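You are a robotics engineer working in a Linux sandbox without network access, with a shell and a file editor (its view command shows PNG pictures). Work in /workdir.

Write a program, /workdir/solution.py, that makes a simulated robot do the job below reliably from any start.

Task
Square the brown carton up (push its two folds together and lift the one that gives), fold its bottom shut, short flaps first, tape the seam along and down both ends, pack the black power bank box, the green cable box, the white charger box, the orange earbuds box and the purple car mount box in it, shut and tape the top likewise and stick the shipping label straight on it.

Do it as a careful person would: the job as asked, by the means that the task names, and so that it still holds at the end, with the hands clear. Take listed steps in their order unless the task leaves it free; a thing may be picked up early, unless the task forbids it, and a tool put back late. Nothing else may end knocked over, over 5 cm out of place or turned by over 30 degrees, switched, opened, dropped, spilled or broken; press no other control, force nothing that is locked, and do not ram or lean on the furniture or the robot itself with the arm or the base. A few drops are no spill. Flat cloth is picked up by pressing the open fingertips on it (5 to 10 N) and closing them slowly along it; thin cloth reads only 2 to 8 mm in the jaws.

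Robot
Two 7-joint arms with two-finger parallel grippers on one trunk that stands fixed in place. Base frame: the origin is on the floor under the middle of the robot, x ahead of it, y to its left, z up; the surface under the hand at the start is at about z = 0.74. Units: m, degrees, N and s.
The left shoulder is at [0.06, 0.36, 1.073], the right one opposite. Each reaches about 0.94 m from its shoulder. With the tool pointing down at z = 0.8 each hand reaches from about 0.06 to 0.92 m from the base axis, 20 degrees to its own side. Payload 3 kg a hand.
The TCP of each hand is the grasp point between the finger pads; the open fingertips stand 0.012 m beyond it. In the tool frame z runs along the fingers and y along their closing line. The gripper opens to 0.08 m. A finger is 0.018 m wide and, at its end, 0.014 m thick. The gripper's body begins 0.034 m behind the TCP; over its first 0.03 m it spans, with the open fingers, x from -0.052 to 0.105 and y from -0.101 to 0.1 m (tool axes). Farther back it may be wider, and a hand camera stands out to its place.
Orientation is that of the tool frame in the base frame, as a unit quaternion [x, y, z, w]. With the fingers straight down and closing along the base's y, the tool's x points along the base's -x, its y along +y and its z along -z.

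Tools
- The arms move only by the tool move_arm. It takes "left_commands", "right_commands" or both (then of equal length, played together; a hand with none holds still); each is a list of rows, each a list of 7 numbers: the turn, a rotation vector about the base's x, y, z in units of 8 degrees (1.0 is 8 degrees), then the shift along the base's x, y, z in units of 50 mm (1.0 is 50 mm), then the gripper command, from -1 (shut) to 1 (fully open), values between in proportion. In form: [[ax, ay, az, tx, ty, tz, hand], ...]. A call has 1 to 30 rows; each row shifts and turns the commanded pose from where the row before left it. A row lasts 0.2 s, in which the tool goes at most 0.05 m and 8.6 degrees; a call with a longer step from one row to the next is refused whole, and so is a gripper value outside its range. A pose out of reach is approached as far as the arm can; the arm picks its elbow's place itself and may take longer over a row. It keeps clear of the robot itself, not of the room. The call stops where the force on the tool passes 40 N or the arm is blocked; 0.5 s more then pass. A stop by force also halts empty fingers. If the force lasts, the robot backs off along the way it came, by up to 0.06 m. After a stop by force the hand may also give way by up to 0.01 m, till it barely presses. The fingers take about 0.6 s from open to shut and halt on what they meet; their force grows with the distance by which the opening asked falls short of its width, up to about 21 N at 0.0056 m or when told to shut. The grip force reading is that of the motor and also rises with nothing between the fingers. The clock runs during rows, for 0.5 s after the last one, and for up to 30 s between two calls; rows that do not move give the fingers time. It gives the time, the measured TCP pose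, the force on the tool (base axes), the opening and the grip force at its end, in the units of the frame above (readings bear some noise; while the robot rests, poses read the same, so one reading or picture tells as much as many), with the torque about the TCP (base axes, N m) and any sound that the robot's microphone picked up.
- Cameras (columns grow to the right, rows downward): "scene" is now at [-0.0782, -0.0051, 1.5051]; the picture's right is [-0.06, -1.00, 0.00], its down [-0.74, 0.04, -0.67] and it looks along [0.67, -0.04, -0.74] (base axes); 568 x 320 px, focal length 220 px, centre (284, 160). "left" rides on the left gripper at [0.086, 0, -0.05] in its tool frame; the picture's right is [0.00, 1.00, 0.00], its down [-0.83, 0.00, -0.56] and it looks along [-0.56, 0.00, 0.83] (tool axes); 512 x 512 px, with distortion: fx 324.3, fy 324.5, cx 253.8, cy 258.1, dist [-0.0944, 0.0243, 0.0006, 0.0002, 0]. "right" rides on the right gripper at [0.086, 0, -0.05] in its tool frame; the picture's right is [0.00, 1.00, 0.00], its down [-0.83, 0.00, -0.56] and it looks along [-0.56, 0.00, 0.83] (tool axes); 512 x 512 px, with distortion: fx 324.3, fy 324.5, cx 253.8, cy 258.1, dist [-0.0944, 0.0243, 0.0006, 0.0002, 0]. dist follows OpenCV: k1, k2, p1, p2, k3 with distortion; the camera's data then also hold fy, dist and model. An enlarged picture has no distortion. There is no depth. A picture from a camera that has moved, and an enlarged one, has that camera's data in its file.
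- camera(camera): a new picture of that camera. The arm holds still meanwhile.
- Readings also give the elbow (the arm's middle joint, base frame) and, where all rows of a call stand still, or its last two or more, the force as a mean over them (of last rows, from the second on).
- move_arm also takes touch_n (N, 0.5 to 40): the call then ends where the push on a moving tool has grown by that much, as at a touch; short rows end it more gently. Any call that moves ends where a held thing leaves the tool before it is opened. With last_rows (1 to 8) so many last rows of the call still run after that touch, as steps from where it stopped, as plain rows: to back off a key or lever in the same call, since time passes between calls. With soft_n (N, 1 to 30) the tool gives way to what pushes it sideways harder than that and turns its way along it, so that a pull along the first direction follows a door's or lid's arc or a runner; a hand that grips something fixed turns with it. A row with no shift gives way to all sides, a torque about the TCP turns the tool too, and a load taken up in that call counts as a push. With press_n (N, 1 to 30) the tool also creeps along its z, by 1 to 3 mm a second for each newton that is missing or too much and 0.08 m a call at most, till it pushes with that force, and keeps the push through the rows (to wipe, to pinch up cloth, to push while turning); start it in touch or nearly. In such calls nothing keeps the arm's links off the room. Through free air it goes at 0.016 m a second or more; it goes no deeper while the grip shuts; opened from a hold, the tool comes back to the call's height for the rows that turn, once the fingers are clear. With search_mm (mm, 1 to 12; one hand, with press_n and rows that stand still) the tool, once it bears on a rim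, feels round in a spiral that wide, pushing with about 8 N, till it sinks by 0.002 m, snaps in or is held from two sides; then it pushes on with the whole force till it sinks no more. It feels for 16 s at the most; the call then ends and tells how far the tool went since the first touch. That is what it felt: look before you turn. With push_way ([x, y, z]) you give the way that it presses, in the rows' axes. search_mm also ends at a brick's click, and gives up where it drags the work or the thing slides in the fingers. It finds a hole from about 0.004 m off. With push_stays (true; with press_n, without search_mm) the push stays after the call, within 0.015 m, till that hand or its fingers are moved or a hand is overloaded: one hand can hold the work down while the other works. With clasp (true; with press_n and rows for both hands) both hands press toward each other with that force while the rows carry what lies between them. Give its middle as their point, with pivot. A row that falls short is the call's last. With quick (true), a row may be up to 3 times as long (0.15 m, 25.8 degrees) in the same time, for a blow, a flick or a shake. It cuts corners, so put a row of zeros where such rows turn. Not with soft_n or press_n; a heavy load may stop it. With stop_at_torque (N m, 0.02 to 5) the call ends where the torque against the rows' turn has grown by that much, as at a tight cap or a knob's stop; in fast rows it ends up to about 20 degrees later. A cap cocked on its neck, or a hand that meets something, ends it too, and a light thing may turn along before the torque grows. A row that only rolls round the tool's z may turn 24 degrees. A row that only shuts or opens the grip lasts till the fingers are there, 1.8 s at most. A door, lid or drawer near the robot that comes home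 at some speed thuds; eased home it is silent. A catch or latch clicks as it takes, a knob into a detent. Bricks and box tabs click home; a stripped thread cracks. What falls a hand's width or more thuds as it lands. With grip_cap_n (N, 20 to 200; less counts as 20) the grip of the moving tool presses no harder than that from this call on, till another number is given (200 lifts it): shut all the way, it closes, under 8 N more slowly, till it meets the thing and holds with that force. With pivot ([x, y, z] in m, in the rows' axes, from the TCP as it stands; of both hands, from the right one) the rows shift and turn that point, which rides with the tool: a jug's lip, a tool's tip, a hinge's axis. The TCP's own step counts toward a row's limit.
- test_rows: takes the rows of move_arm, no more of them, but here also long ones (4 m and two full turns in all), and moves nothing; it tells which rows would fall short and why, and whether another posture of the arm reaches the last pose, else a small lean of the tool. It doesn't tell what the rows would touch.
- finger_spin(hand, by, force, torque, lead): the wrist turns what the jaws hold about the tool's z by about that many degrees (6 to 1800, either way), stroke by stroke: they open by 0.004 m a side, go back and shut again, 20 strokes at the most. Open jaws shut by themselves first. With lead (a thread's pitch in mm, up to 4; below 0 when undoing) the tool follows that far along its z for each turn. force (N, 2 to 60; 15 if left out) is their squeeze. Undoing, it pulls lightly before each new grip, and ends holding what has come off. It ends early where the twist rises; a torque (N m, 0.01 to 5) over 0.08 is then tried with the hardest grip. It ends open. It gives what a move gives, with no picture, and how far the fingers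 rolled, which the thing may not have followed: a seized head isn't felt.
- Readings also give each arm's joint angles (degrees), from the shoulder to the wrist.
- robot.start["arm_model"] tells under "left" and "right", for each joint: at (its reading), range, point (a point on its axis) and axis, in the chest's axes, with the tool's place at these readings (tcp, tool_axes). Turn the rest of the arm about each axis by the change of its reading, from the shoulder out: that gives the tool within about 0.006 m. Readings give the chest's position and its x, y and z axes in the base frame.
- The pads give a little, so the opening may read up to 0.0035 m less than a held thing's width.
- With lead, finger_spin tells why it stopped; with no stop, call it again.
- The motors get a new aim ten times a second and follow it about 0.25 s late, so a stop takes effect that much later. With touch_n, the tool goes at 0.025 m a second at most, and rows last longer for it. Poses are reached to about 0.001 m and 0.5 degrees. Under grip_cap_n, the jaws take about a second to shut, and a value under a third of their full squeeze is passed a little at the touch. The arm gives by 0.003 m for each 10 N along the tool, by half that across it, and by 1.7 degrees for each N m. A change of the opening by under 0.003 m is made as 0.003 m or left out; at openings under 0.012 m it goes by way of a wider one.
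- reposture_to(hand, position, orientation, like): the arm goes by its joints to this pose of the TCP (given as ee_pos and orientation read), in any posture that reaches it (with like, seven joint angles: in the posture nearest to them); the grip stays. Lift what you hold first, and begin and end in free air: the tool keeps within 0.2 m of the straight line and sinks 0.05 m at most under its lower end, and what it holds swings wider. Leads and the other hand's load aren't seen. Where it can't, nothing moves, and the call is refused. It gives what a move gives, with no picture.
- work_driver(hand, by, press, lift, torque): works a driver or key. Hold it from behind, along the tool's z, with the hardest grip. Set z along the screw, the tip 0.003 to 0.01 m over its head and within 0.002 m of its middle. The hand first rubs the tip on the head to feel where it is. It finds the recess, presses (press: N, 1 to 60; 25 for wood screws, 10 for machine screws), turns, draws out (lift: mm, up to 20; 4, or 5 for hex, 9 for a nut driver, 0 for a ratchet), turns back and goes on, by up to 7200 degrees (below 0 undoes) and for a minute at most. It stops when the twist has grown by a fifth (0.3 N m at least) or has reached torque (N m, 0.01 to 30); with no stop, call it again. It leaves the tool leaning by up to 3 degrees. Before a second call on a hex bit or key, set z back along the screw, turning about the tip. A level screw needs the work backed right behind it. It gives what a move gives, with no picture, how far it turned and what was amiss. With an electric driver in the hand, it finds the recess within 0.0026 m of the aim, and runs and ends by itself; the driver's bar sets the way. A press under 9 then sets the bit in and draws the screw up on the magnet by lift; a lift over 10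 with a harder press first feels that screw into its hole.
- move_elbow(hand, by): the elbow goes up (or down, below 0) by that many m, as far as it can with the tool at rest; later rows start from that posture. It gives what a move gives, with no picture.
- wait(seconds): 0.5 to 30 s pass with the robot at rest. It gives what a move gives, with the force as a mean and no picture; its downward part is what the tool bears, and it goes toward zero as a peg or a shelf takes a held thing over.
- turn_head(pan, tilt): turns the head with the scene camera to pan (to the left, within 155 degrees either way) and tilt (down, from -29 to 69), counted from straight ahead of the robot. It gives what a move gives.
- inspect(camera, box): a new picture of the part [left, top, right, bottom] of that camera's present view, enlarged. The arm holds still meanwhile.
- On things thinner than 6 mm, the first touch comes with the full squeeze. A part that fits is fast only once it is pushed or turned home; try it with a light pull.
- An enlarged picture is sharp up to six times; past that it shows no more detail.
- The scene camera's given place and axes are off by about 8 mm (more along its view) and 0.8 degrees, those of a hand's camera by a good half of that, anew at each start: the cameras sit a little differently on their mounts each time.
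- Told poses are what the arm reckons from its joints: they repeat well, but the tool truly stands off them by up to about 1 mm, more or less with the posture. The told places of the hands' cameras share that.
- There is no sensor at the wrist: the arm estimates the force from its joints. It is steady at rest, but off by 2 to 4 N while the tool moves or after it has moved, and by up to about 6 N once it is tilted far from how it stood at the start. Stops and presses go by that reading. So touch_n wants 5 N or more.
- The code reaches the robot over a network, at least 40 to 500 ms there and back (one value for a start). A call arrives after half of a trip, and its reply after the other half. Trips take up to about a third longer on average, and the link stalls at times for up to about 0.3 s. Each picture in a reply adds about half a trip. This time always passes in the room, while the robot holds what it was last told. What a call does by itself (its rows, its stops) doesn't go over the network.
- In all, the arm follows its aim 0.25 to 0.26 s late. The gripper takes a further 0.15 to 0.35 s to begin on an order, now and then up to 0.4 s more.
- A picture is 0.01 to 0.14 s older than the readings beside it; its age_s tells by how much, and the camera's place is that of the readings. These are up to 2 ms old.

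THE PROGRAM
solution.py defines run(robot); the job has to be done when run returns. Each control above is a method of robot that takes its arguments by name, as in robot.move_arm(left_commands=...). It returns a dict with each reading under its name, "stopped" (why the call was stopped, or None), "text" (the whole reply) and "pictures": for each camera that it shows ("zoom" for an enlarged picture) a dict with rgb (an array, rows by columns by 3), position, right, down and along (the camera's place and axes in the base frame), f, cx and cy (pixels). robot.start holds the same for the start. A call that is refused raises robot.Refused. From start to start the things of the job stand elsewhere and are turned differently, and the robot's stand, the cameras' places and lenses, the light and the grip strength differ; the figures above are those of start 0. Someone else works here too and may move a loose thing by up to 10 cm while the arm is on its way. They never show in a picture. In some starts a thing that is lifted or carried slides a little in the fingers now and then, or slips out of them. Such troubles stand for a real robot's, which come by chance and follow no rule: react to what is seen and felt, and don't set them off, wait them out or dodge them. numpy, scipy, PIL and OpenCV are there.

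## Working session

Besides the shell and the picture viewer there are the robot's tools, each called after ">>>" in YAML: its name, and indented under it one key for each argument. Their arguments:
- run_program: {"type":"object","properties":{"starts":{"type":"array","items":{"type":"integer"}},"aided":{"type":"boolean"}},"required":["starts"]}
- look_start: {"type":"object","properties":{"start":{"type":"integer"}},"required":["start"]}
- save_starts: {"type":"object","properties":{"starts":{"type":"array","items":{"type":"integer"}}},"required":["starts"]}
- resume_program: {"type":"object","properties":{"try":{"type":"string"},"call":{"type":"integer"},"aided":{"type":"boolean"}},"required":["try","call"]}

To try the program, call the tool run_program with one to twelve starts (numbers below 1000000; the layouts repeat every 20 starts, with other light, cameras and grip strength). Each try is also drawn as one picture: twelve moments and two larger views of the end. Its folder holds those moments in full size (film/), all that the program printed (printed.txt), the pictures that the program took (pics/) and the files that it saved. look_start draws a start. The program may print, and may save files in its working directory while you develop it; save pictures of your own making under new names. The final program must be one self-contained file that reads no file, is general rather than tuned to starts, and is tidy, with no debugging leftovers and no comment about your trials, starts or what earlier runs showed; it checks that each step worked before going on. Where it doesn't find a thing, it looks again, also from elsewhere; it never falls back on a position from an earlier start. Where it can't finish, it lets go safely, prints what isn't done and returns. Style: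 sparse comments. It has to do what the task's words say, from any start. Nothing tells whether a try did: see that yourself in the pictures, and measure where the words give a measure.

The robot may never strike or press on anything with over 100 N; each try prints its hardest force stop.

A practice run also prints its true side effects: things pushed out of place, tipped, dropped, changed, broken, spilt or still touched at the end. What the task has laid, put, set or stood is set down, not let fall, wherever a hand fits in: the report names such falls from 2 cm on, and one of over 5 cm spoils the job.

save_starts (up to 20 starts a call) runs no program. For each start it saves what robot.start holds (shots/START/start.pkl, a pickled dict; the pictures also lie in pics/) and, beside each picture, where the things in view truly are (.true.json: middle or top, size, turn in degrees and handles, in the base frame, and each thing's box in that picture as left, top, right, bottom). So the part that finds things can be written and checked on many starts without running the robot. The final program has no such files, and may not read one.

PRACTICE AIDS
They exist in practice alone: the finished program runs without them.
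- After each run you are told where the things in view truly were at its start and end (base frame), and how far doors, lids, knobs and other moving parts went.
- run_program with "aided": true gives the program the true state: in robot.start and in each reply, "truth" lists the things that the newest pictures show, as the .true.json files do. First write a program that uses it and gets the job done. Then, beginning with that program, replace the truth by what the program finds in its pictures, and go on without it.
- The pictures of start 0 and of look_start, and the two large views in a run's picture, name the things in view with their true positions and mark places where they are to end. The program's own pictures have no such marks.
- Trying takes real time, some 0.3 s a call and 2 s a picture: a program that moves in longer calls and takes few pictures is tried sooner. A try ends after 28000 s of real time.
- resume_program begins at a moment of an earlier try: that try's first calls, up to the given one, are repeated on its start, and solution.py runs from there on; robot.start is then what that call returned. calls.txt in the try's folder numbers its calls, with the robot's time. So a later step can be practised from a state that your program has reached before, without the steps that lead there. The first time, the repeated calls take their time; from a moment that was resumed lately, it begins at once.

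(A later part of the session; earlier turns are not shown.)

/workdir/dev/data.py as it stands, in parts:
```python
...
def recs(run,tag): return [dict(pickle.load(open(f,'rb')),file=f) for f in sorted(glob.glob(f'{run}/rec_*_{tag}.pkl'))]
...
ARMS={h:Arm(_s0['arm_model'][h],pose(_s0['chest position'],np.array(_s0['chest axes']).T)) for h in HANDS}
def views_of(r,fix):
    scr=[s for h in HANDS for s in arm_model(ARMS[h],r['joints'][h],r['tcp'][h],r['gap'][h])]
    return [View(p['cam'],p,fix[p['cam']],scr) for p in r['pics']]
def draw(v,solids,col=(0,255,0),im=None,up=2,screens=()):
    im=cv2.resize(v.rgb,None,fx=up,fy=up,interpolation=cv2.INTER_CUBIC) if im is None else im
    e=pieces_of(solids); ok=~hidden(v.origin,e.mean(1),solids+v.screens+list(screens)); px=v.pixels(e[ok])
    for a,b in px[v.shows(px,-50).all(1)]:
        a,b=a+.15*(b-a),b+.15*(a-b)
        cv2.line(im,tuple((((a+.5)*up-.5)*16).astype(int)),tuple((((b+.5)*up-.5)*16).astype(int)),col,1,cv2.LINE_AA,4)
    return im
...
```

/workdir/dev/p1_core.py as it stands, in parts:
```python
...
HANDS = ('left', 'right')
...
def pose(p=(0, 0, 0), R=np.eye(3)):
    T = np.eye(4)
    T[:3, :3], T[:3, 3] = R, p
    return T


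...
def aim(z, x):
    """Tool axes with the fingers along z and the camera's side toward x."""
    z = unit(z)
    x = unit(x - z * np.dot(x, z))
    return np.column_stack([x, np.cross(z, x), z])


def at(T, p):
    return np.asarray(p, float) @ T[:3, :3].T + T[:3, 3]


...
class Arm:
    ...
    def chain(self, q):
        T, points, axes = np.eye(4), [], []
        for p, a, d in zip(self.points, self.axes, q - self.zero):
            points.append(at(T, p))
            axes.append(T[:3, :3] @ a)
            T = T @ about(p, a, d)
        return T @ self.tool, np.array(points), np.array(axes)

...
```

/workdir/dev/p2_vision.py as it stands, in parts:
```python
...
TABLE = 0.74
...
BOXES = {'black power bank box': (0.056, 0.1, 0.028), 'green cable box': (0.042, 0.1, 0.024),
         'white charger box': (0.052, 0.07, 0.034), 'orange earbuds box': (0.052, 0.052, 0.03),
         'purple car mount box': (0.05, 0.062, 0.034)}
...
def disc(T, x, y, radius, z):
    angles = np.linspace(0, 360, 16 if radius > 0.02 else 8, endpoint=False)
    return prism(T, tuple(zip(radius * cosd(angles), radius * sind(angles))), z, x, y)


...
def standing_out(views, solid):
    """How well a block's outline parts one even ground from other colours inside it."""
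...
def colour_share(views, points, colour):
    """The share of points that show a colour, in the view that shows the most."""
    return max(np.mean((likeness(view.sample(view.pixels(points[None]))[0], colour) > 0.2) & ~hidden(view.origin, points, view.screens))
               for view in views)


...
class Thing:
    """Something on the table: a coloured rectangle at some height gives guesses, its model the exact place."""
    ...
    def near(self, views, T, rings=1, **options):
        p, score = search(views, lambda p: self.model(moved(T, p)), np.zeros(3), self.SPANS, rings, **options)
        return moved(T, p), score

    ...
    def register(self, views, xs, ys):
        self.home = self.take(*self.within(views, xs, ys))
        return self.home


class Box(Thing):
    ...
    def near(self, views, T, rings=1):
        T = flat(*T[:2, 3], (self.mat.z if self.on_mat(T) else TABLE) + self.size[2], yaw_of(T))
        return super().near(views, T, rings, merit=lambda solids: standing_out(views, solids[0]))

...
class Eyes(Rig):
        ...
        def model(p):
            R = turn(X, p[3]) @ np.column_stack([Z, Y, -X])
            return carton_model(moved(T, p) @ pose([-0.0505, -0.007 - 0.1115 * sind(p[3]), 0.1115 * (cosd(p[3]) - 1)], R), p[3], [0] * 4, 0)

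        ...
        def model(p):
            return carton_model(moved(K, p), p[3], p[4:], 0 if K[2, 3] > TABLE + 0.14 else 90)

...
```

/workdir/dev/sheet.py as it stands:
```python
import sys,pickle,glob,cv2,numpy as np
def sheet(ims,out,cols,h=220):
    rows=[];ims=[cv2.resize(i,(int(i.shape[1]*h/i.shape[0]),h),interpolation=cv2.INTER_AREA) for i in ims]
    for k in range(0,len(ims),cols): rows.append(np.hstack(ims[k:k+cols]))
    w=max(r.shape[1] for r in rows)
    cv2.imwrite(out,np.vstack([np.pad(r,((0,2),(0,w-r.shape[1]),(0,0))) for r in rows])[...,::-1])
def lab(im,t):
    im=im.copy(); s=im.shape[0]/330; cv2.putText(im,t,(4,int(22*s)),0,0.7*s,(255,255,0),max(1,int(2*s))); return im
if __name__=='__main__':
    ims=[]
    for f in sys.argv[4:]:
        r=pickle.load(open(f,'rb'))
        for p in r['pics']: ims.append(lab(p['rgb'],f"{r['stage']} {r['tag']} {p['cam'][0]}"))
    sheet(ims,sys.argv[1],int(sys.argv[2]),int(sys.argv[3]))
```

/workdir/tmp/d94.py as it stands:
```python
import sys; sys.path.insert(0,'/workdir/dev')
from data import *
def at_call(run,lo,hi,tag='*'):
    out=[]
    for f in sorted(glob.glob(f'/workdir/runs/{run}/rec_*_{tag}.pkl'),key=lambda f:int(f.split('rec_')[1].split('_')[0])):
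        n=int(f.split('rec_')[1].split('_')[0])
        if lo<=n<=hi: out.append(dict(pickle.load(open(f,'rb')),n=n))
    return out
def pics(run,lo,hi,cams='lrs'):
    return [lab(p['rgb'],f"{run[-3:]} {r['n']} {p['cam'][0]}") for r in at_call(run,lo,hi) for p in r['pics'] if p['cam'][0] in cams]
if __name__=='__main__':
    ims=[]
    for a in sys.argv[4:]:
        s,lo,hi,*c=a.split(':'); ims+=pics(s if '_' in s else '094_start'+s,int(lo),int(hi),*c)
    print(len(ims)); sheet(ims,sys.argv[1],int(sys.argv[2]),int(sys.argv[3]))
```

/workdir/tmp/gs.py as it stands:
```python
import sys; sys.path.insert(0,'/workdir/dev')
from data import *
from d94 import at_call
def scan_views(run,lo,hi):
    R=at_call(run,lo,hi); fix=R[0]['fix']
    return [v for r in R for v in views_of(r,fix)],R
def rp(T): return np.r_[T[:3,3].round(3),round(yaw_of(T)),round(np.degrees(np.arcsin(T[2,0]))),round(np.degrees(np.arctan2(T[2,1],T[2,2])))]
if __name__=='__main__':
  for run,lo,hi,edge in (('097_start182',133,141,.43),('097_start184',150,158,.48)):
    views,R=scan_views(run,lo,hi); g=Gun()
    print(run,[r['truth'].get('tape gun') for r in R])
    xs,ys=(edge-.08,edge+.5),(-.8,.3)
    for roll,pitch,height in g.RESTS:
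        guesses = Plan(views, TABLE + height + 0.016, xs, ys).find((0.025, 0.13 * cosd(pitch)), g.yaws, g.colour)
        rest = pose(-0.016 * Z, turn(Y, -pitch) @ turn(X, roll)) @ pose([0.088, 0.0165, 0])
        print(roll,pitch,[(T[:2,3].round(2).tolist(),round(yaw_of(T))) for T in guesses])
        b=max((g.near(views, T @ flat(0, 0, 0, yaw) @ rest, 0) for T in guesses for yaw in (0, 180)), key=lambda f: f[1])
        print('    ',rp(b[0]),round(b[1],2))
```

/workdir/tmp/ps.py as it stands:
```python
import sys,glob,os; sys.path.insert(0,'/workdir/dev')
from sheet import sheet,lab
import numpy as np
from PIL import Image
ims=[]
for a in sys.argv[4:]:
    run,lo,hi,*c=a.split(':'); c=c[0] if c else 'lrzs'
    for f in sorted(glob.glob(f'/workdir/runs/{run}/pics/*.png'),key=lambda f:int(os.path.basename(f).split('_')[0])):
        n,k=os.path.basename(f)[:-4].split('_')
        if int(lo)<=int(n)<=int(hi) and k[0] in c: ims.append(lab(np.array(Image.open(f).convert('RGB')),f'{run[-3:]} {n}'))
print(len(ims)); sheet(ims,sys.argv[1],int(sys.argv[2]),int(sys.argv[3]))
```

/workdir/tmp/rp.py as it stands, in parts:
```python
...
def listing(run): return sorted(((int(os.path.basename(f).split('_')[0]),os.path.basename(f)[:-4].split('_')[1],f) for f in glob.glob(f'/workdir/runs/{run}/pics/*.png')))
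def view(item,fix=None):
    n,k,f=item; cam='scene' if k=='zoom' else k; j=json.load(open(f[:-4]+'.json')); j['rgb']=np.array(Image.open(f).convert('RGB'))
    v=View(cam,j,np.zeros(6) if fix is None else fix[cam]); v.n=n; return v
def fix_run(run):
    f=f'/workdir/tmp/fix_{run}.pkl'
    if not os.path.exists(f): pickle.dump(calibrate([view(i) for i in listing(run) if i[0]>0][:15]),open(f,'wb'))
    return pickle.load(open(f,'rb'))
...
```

View /workdir/tmp/f98.png

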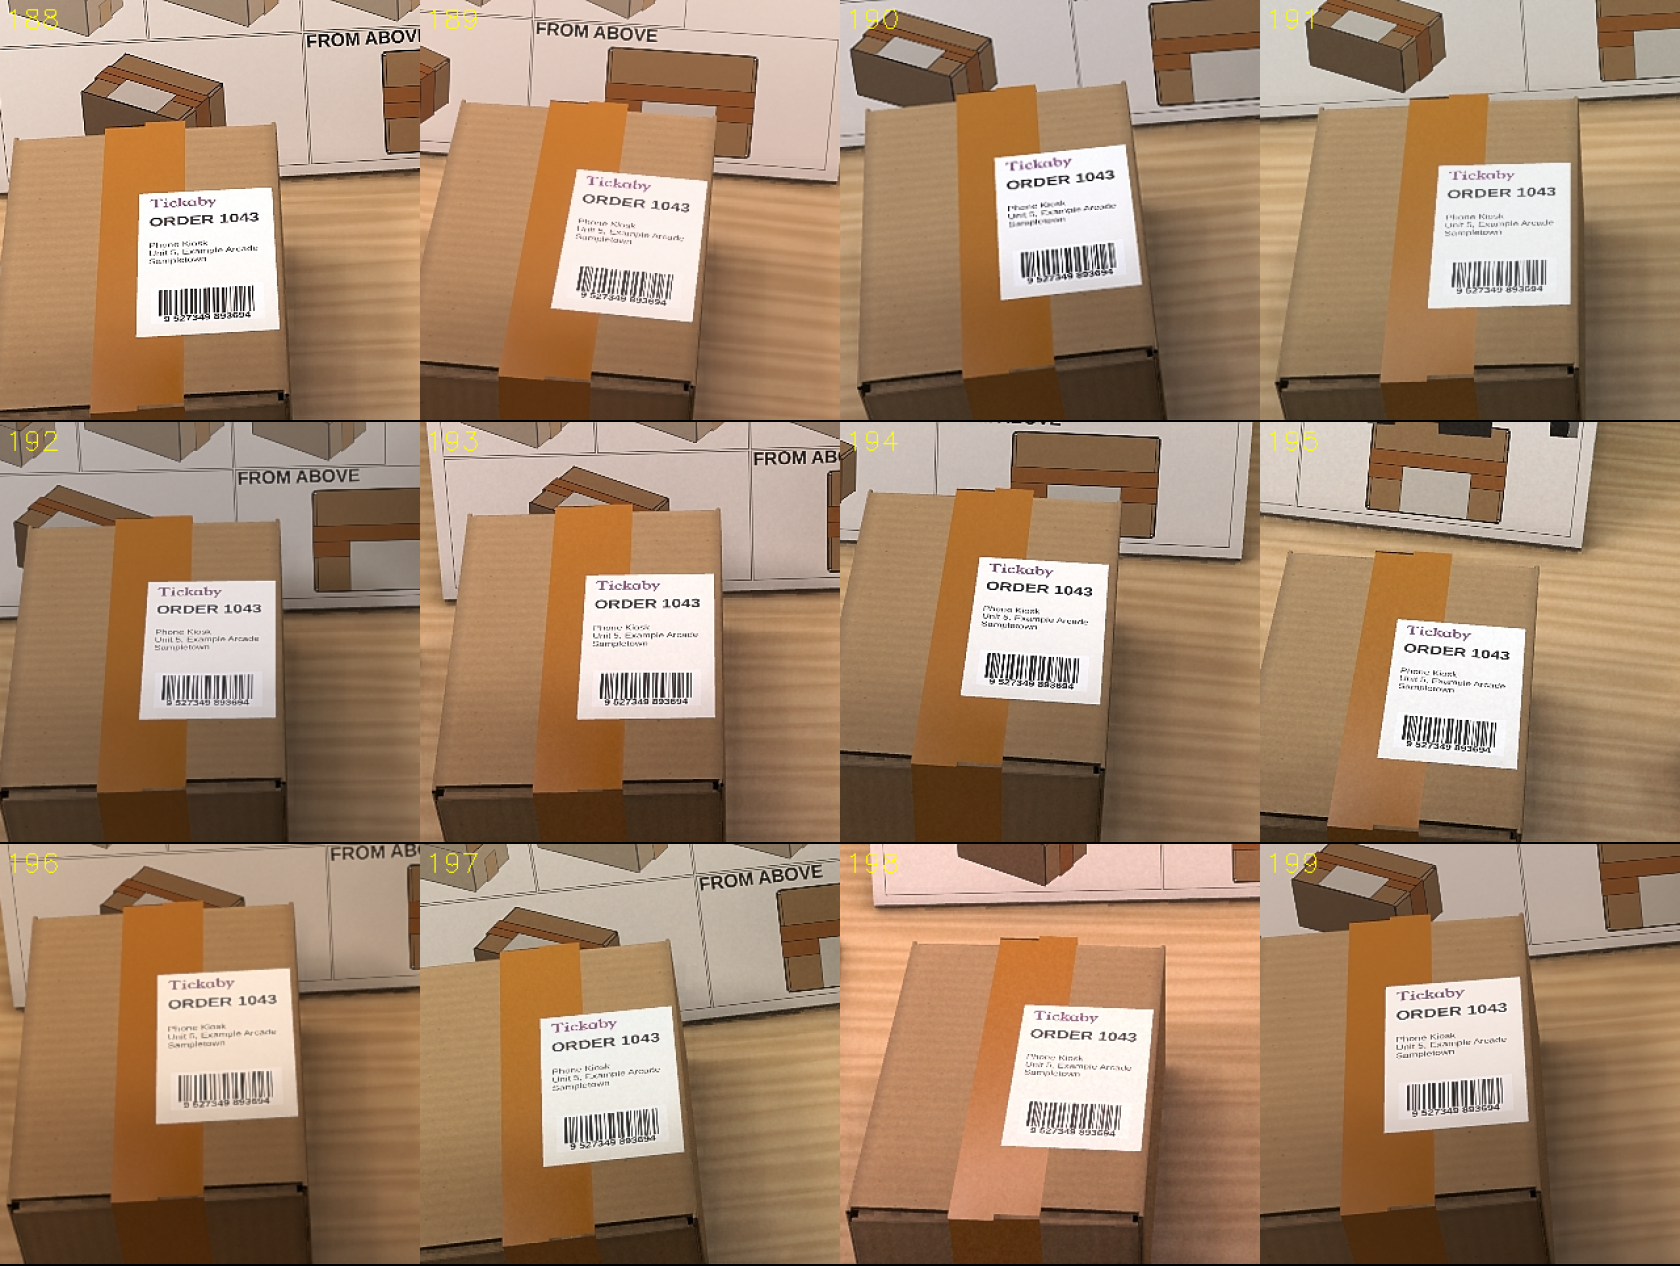

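View /workdir/tmp/t98.png

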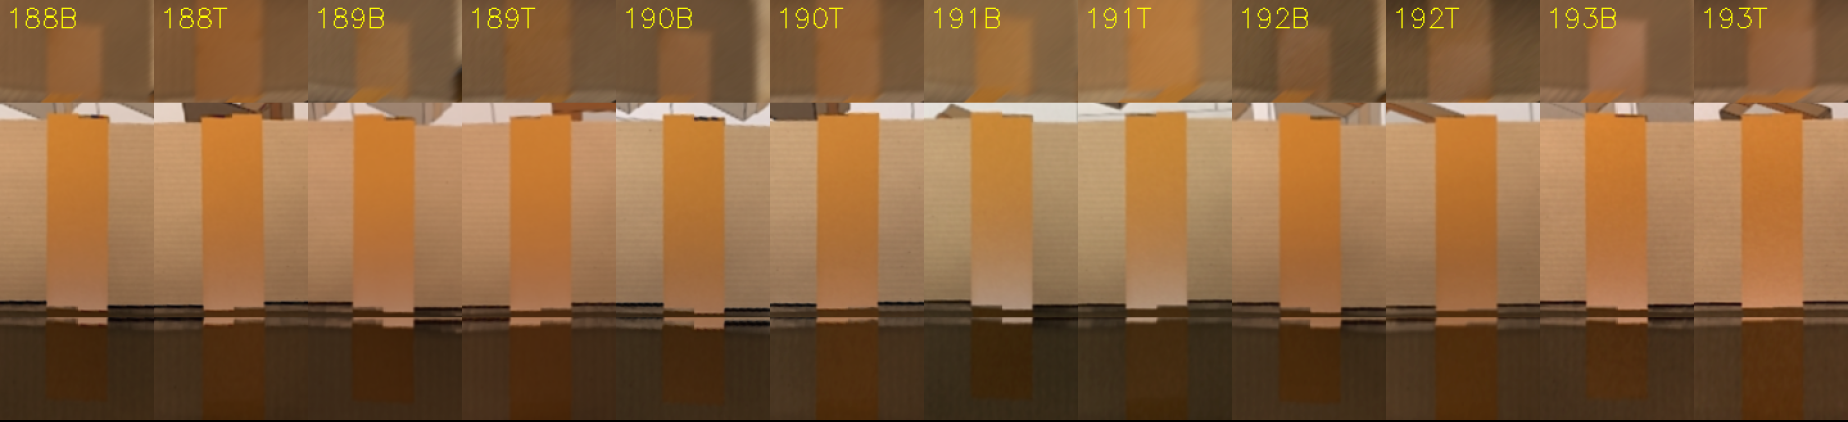

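View /workdir/tmp/t98b.png

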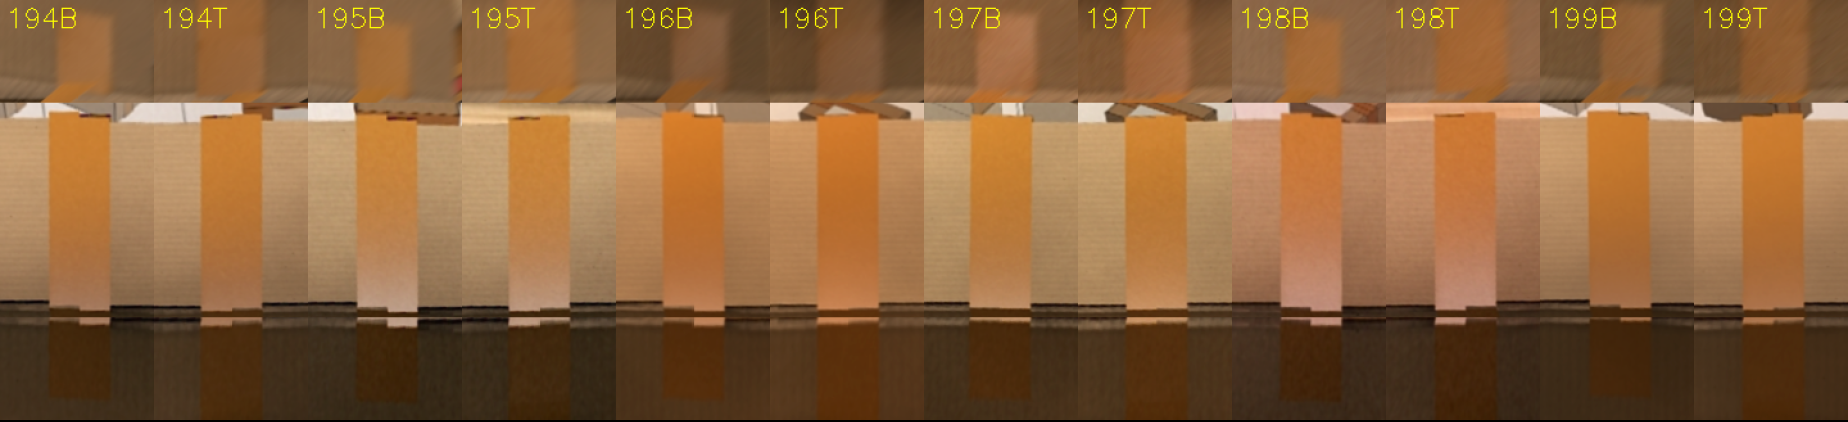

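```bash
cd /workdir/tmp; head -5 ../runs/098_start189/calls.txt | cut -c1-200; for r in ../runs/098_start*; do echo $r $(grep -ci "thud" $r/calls.txt) $(grep -ci "left the tool" $r/calls.txt); done
cat > pk.py <<'E'
from rp import *
ims=[]
for run in sys.argv[2:]:
    L=listing(run)
    # last look into the carton: left + zoom with no right picture, before the top is folded
    c=[i for i in range(1,len(L)-4) if L[i][1]=='left' and L[i+1][1]=='zoom' and L[i+2][1]=='left' and L[i+3][1]=='right' and L[i-1][1]=='zoom' and L[i-2][1]=='left']
    i=c[-1]; ims.append(lab(np.array(Image.open(L[i][2]).convert('RGB')),f'{run[-3:]} {L[i][0]}'))
    im=np.array(Image.open(L[i+1][2]).convert('RGB')); h,w=im.shape[:2]
sheet(ims,sys.argv[1],4,420)
E
python3 pk.py p98.png $(cd ../runs; ls -d 098_start*)
```

```text
1 3.6 s move_arm
2 3.7 s camera
3 3.8 s camera
4 3.9 s inspect
5 4.1 s inspect
../runs/098_start188 0 0
../runs/098_start189 0 0
../runs/098_start190 0 0
../runs/098_start191 0 0
../runs/098_start192 0 0
../runs/098_start193 0 0
../runs/098_start194 0 0
../runs/098_start195 0 0
../runs/098_start196 0 0
../runs/098_start197 0 0
../runs/098_start198 0 0
../runs/098_start199 0 0
```

View /workdir/tmp/p98.png

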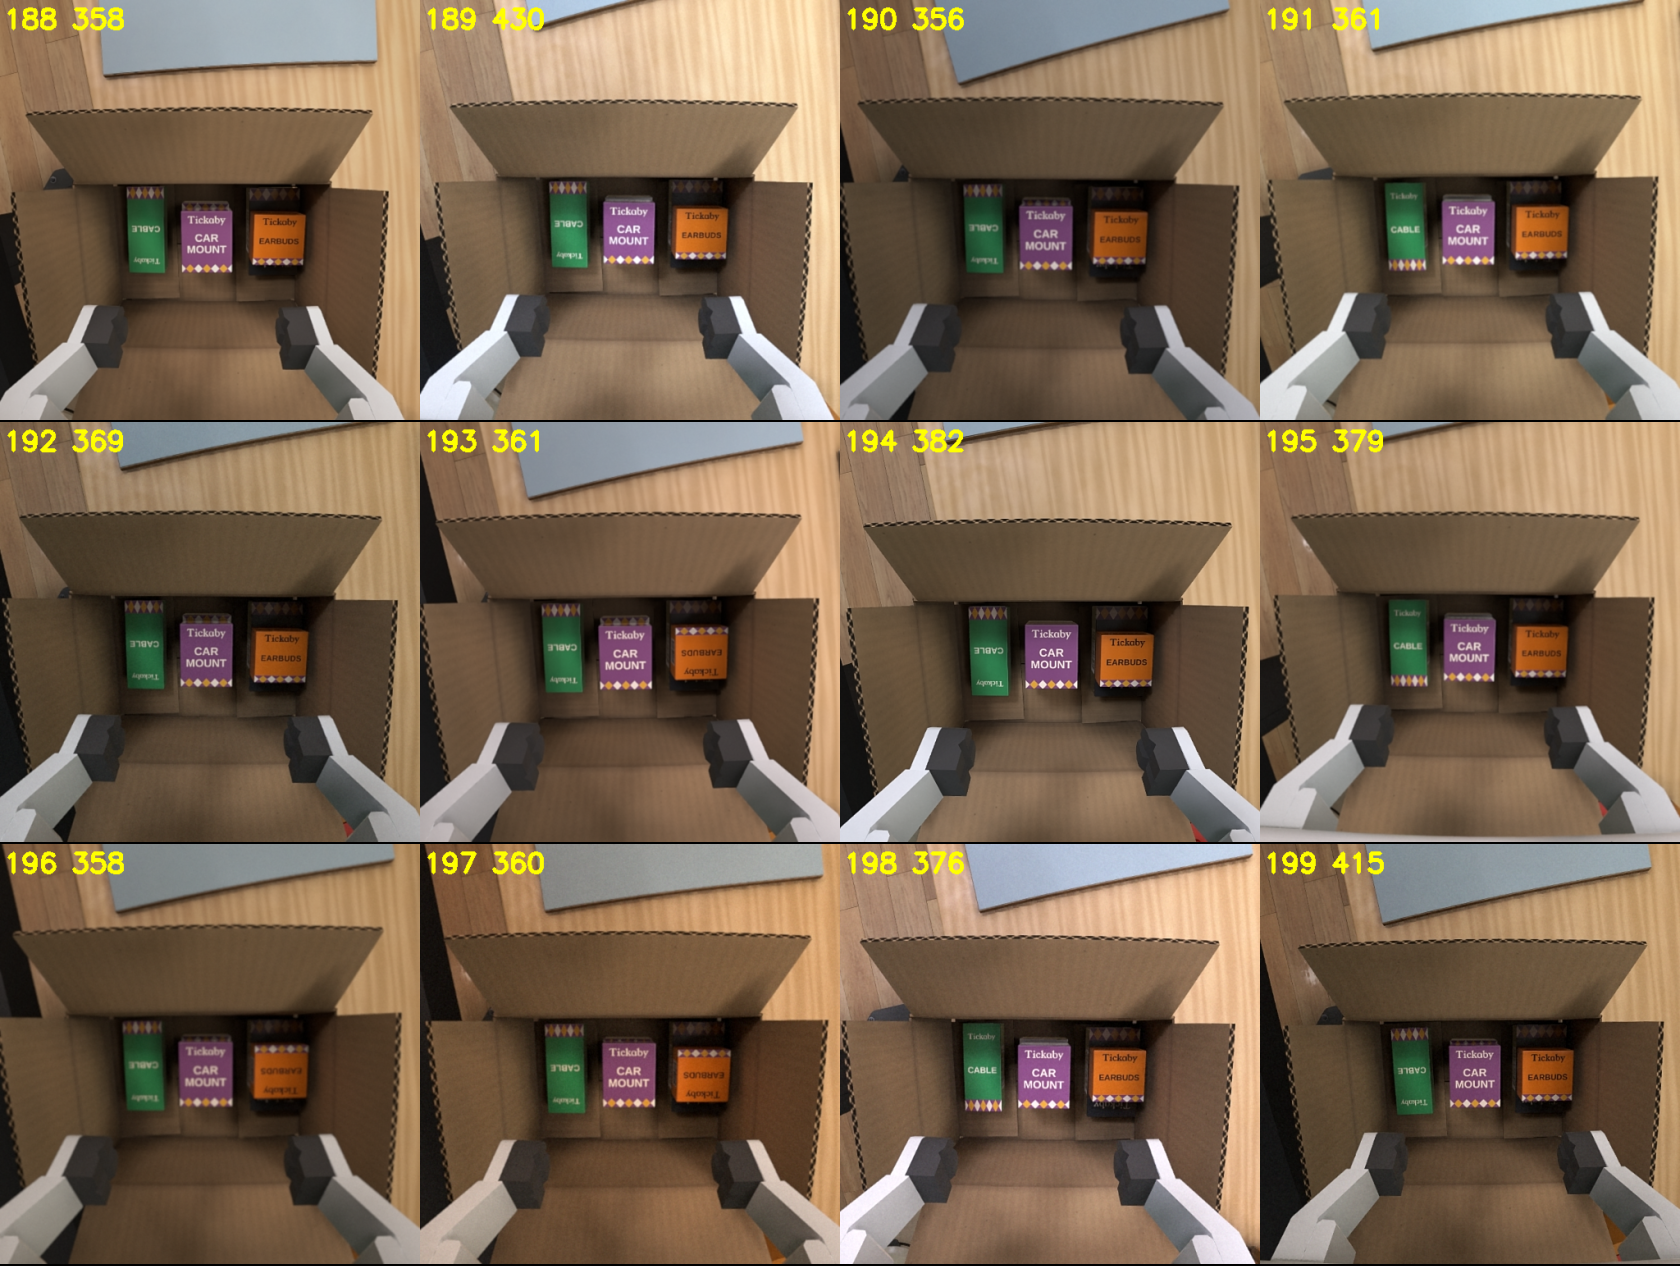

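```bash
cd /workdir/tmp; python3 - <<'E'
from rp import *
for run in ('098_start189','098_start199','098_start194'):
    print(run,' '.join(f'{n}{k[0]}' for n,k,f in listing(run) if 225<n<420))
E
```

```text
098_start189 227l 228r 229z 237l 238r 239z 242l 243z 246l 247z 253l 254z 266l 267z 271l 272z 275l 276z 279l 280z 281z 283l 284z 287l 288z 294l 295z 307l 308z 312l 313z 314z 316l 317z 318z 320l 321z 324l 325z 328l 329z 330z 332l 333z 334z 336l 337z 338z 342l 343z 345l 347l 349l 355l 356z 359l 360z 366l 367z 373l 374z 378l 379z 382l 383z 386l 387z 394l 395z 408l 409z 412l 413z 416l 417z
098_start199 228l 229r 230z 233l 234z 238l 239z 244l 245z 258l 259z 262l 263z 267l 268z 273l 274z 287l 288z 291l 292z 295l 296z 302l 303z 309l 310z 313l 314z 320l 321z 322z 324l 325z 330l 331z 336l 337z 342l 343z 350l 351z 353l 355l 357l 368l 369z 372l 373z 380l 381z 393l 394z 397l 398z 402l 403z 408l 409z 415l 416z
098_start194 233l 234r 235z 243l 244r 245z 248l 249z 252l 253z 259l 260z 273l 274z 277l 278z 281l 282z 287l 288z 301l 302z 305l 306z 310l 311z 316l 317z 323l 324z 328l 329z 332l 333z 339l 340z 353l 354z 357l 358z 361l 362z 365l 366z 367z 375l 376z 382l 383z 393l 394r 395z 396l 397r 398z 404l 405r 406z 416l 417r 418z
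```

```bash
cd /workdir/tmp; python3 ps.py o2.png 6 330 098_start189:310:367:l 098_start199:312:381:l 098_start194:323:323:l
```

```text
28
```

View /workdir/tmp/o2.png

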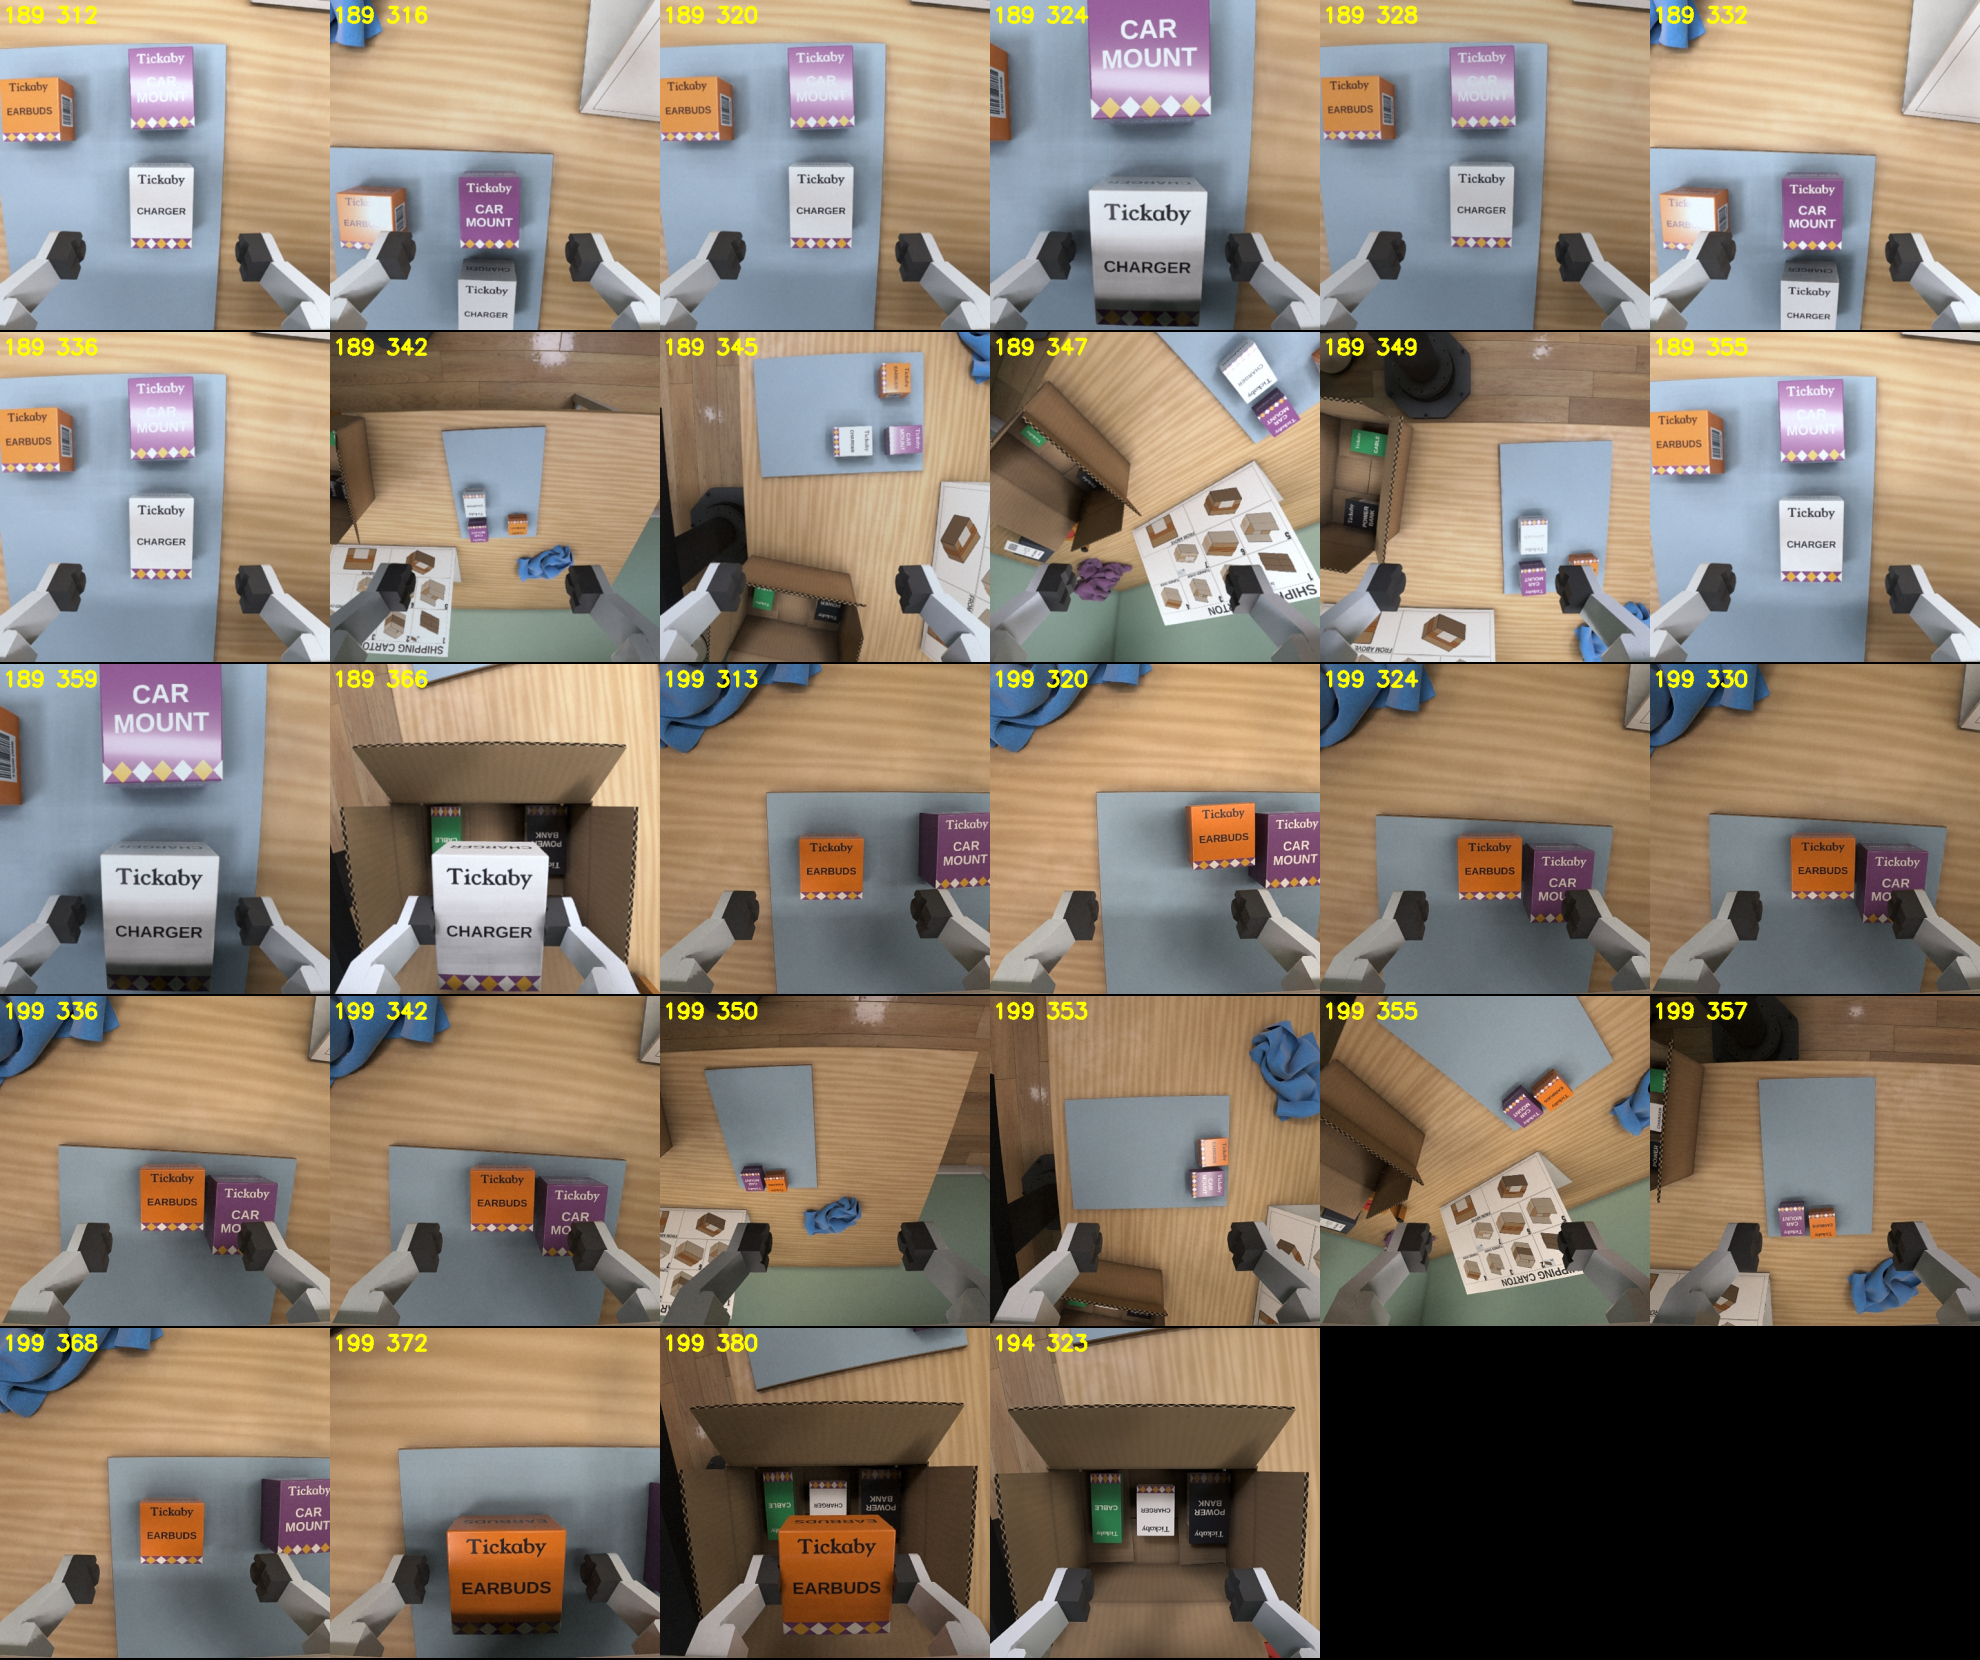

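```bash
cd /workdir/tmp; cat > bx.py <<'E'
from rp import *
def world(run):
    fix=fix_run(run); L=listing(run)
    views=[view(i,fix) for i in L if i[0]>0][:15]
    mat=Thing('mat','blue',(0.23,0.33,0.008),TABLE+0.008,0.5); M=mat.register(views,(0.2,1),(0,.75)); x,y=M[:2,3]
    boxes=[Box(n,s,mat) for n,s in BOXES.items()]
    for b in boxes: b.register(views,(x-.22,x+.22),(y-.17,y+.17))
    return fix,L,boxes
if __name__=='__main__':
    fix,L,boxes=world('098_start189'); w=boxes[2]; print([b.place[:2,3] for b in boxes])
    for lo in (312,320,328,336,355):
        vs=[view(i,fix) for i in L if lo<=i[0]<=lo+1]
        for nm,T in (('white',w.place),('purple',boxes[4].place)):
            F,s=w.near(vs,T); so=standing_out(vs,w.model(F)[0])
            pts=at(F,[(u*w.size[1],v*w.size[0],0) for u in np.linspace(-.3,.42,7) for v in np.linspace(-.4,.4,5)])
            print(lo,nm,F[:2,3],round(s,2),'out',round(so,2),[round(standing_out([v],w.model(F)[0]),2) for v in vs],{c:[round(float(colour_share([v],pts,c)),2) for v in vs] for c in ('white','purple')})
E
python3 bx.py; python3 ps.py o2.png 3 400 098_start189:312:314:lz 098_start189:320:321:lz
```

```text
[array([0.4843, 0.3926]), array([0.5636, 0.5061]), array([0.6023, 0.3983]), array([0.6782, 0.5117]), array([0.6981, 0.4032])]
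312 white [0.6027 0.399 ] 0.97 out 0.38 [np.float64(0.83), np.float64(-0.06)] {'white': [0.97, 0.0], 'purple': [0.0, 0.0]}
312 purple [0.7039 0.403 ] 0.64 out 0.25 [np.float64(0.56), np.float64(-0.06)] {'white': [0.26, 0.23], 'purple': [0.51, 0.0]}
320 white [0.6028 0.3986] 1.04 out 0.39 [np.float64(0.84), np.float64(-0.06)] {'white': [1.0, 0.2], 'purple': [0.0, 0.0]}
320 purple [0.7037 0.4053] 0.7 out 0.27 [np.float64(0.54), np.float64(0.0)] {'white': [0.31, 0.11], 'purple': [0.51, 0.0]}
328 white [0.6026 0.3986] 1.02 out 0.4 [np.float64(0.83), np.float64(-0.04)] {'white': [0.97, 0.23], 'purple': [0.0, 0.0]}
328 purple [0.7037 0.4053] 0.73 out 0.28 [np.float64(0.54), np.float64(0.02)] {'white': [0.29, 0.06], 'purple': [0.49, 0.0]}
336 white [0.6029 0.3988] 1.02 out 0.37 [np.float64(0.84), np.float64(-0.1)] {'white': [1.0, 0.4], 'purple': [0.0, 0.0]}
336 purple [0.7039 0.4027] 0.84 out 0.34 [np.float64(0.56), np.float64(0.13)] {'white': [0.29, 0.14], 'purple': [0.51, 0.0]}
355 white [0.6028 0.3987] 1.45 out 0.69 [np.float64(0.84), np.float64(0.54)] {'white': [0.97, 0.91], 'purple': [0.0, 0.0]}
355 purple [0.7039 0.4028] 0.82 out 0.33 [np.float64(0.56), np.float64(0.11)] {'white': [0.26, 0.09], 'purple': [0.49, 0.0]}
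5
```

View /workdir/tmp/o2.png

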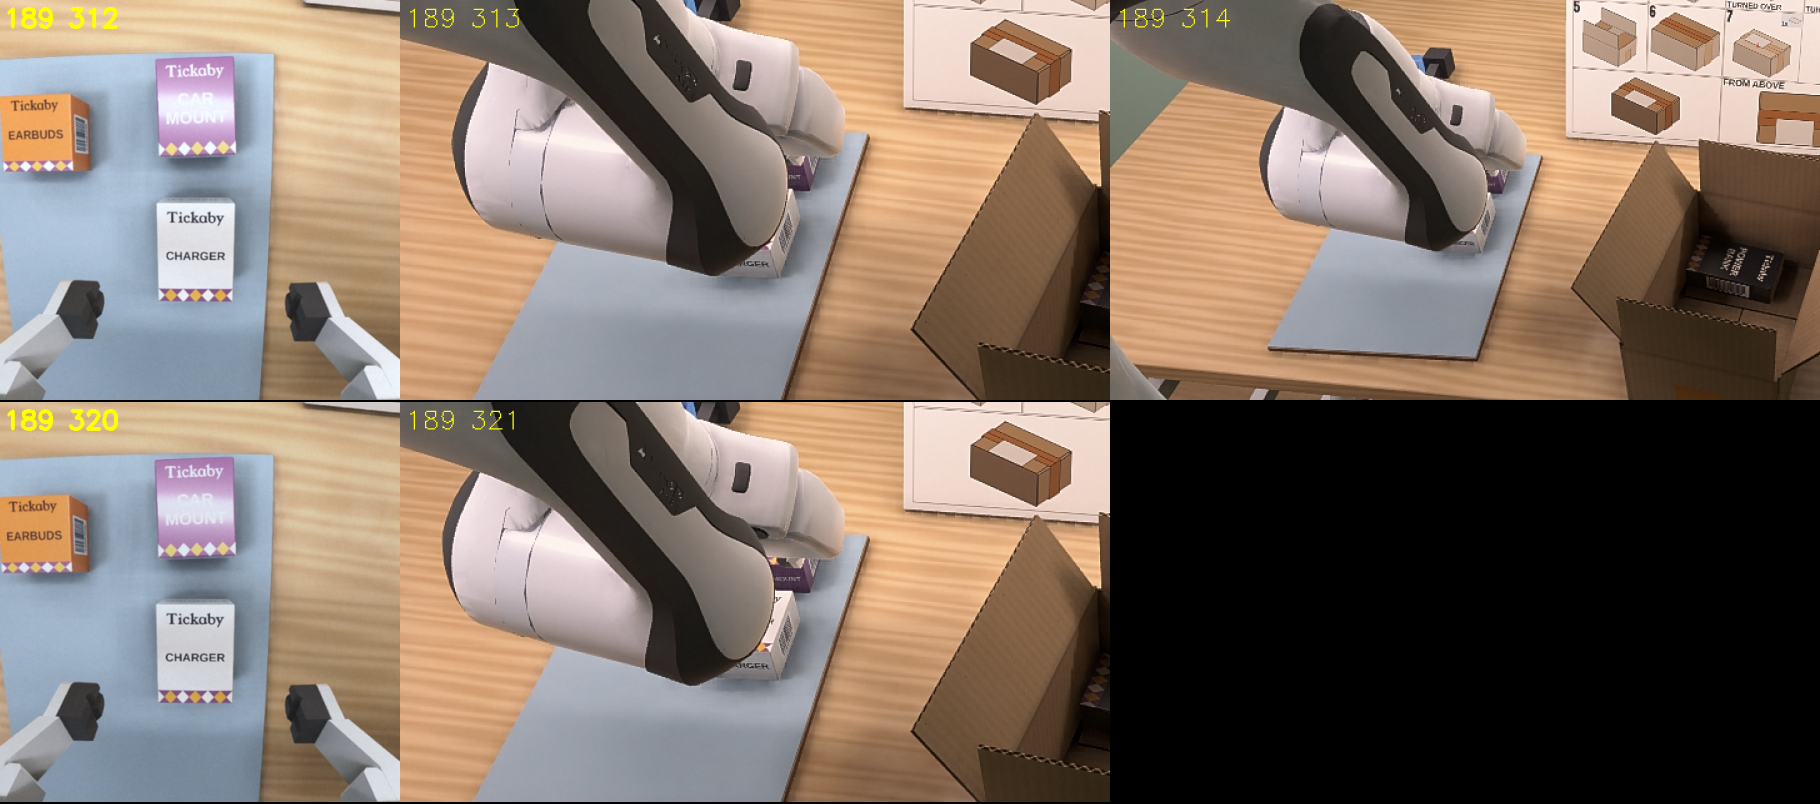

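```bash
cd /workdir/tmp; cat > am.py <<'E'
from gs import *
ims=[]
for run in ('097_start178','097_start185','096_start166'):
    R=[r for r in recs('/workdir/runs/'+run,'see') if r['pics'][0]['cam']=='left' and len(r['pics'])==2][:3]+[r for r in recs('/workdir/runs/'+run,'see_carton')][2:4]
    for r in R:
        v=[v for v in views_of(r,r['fix']) if v.camera=='scene'][0]; scr=v.screens; v.screens=[]
        im=draw(v,scr,up=1)
        for h in HANDS:
            _,P,A=ARMS[h].chain(r['joints'][h])
            im=draw(v,[disc(pose(P[5],aim(A[5],[.3,.5,.8])),0,0,0.055,(0,0.13))],(255,0,0),im,up=1)
            im=draw(v,[disc(pose(P[5],aim(A[5],[.3,.5,.8])),0,0,0.055,(-.13,0))],(0,0,255),im,up=1)
        ims.append(im)
sheet(ims,'o2.png',3,330)
_,P,A=ARMS['left'].chain(r['joints']['left']); print(P,A)
E
python3 am.py
```

```text
[[0.0601 0.36   1.0731]
 [0.0601 0.36   1.0731]
 [0.1373 0.3387 1.3787]
 [0.2022 0.2916 1.3591]
 [0.4569 0.091  1.1373]
 [0.4569 0.091  1.1373]
 [0.5246 0.0342 1.0307]] [[ 0.      0.     -1.    ]
 [ 0.2656  0.9641  0.    ]
 [-0.2446  0.0674 -0.9673]
 [ 0.5686  0.818  -0.0868]
 [-0.5277  0.4436  0.7244]
 [ 0.6442  0.7649  0.0009]
 [-0.0031  0.0014  1.    ]]
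```

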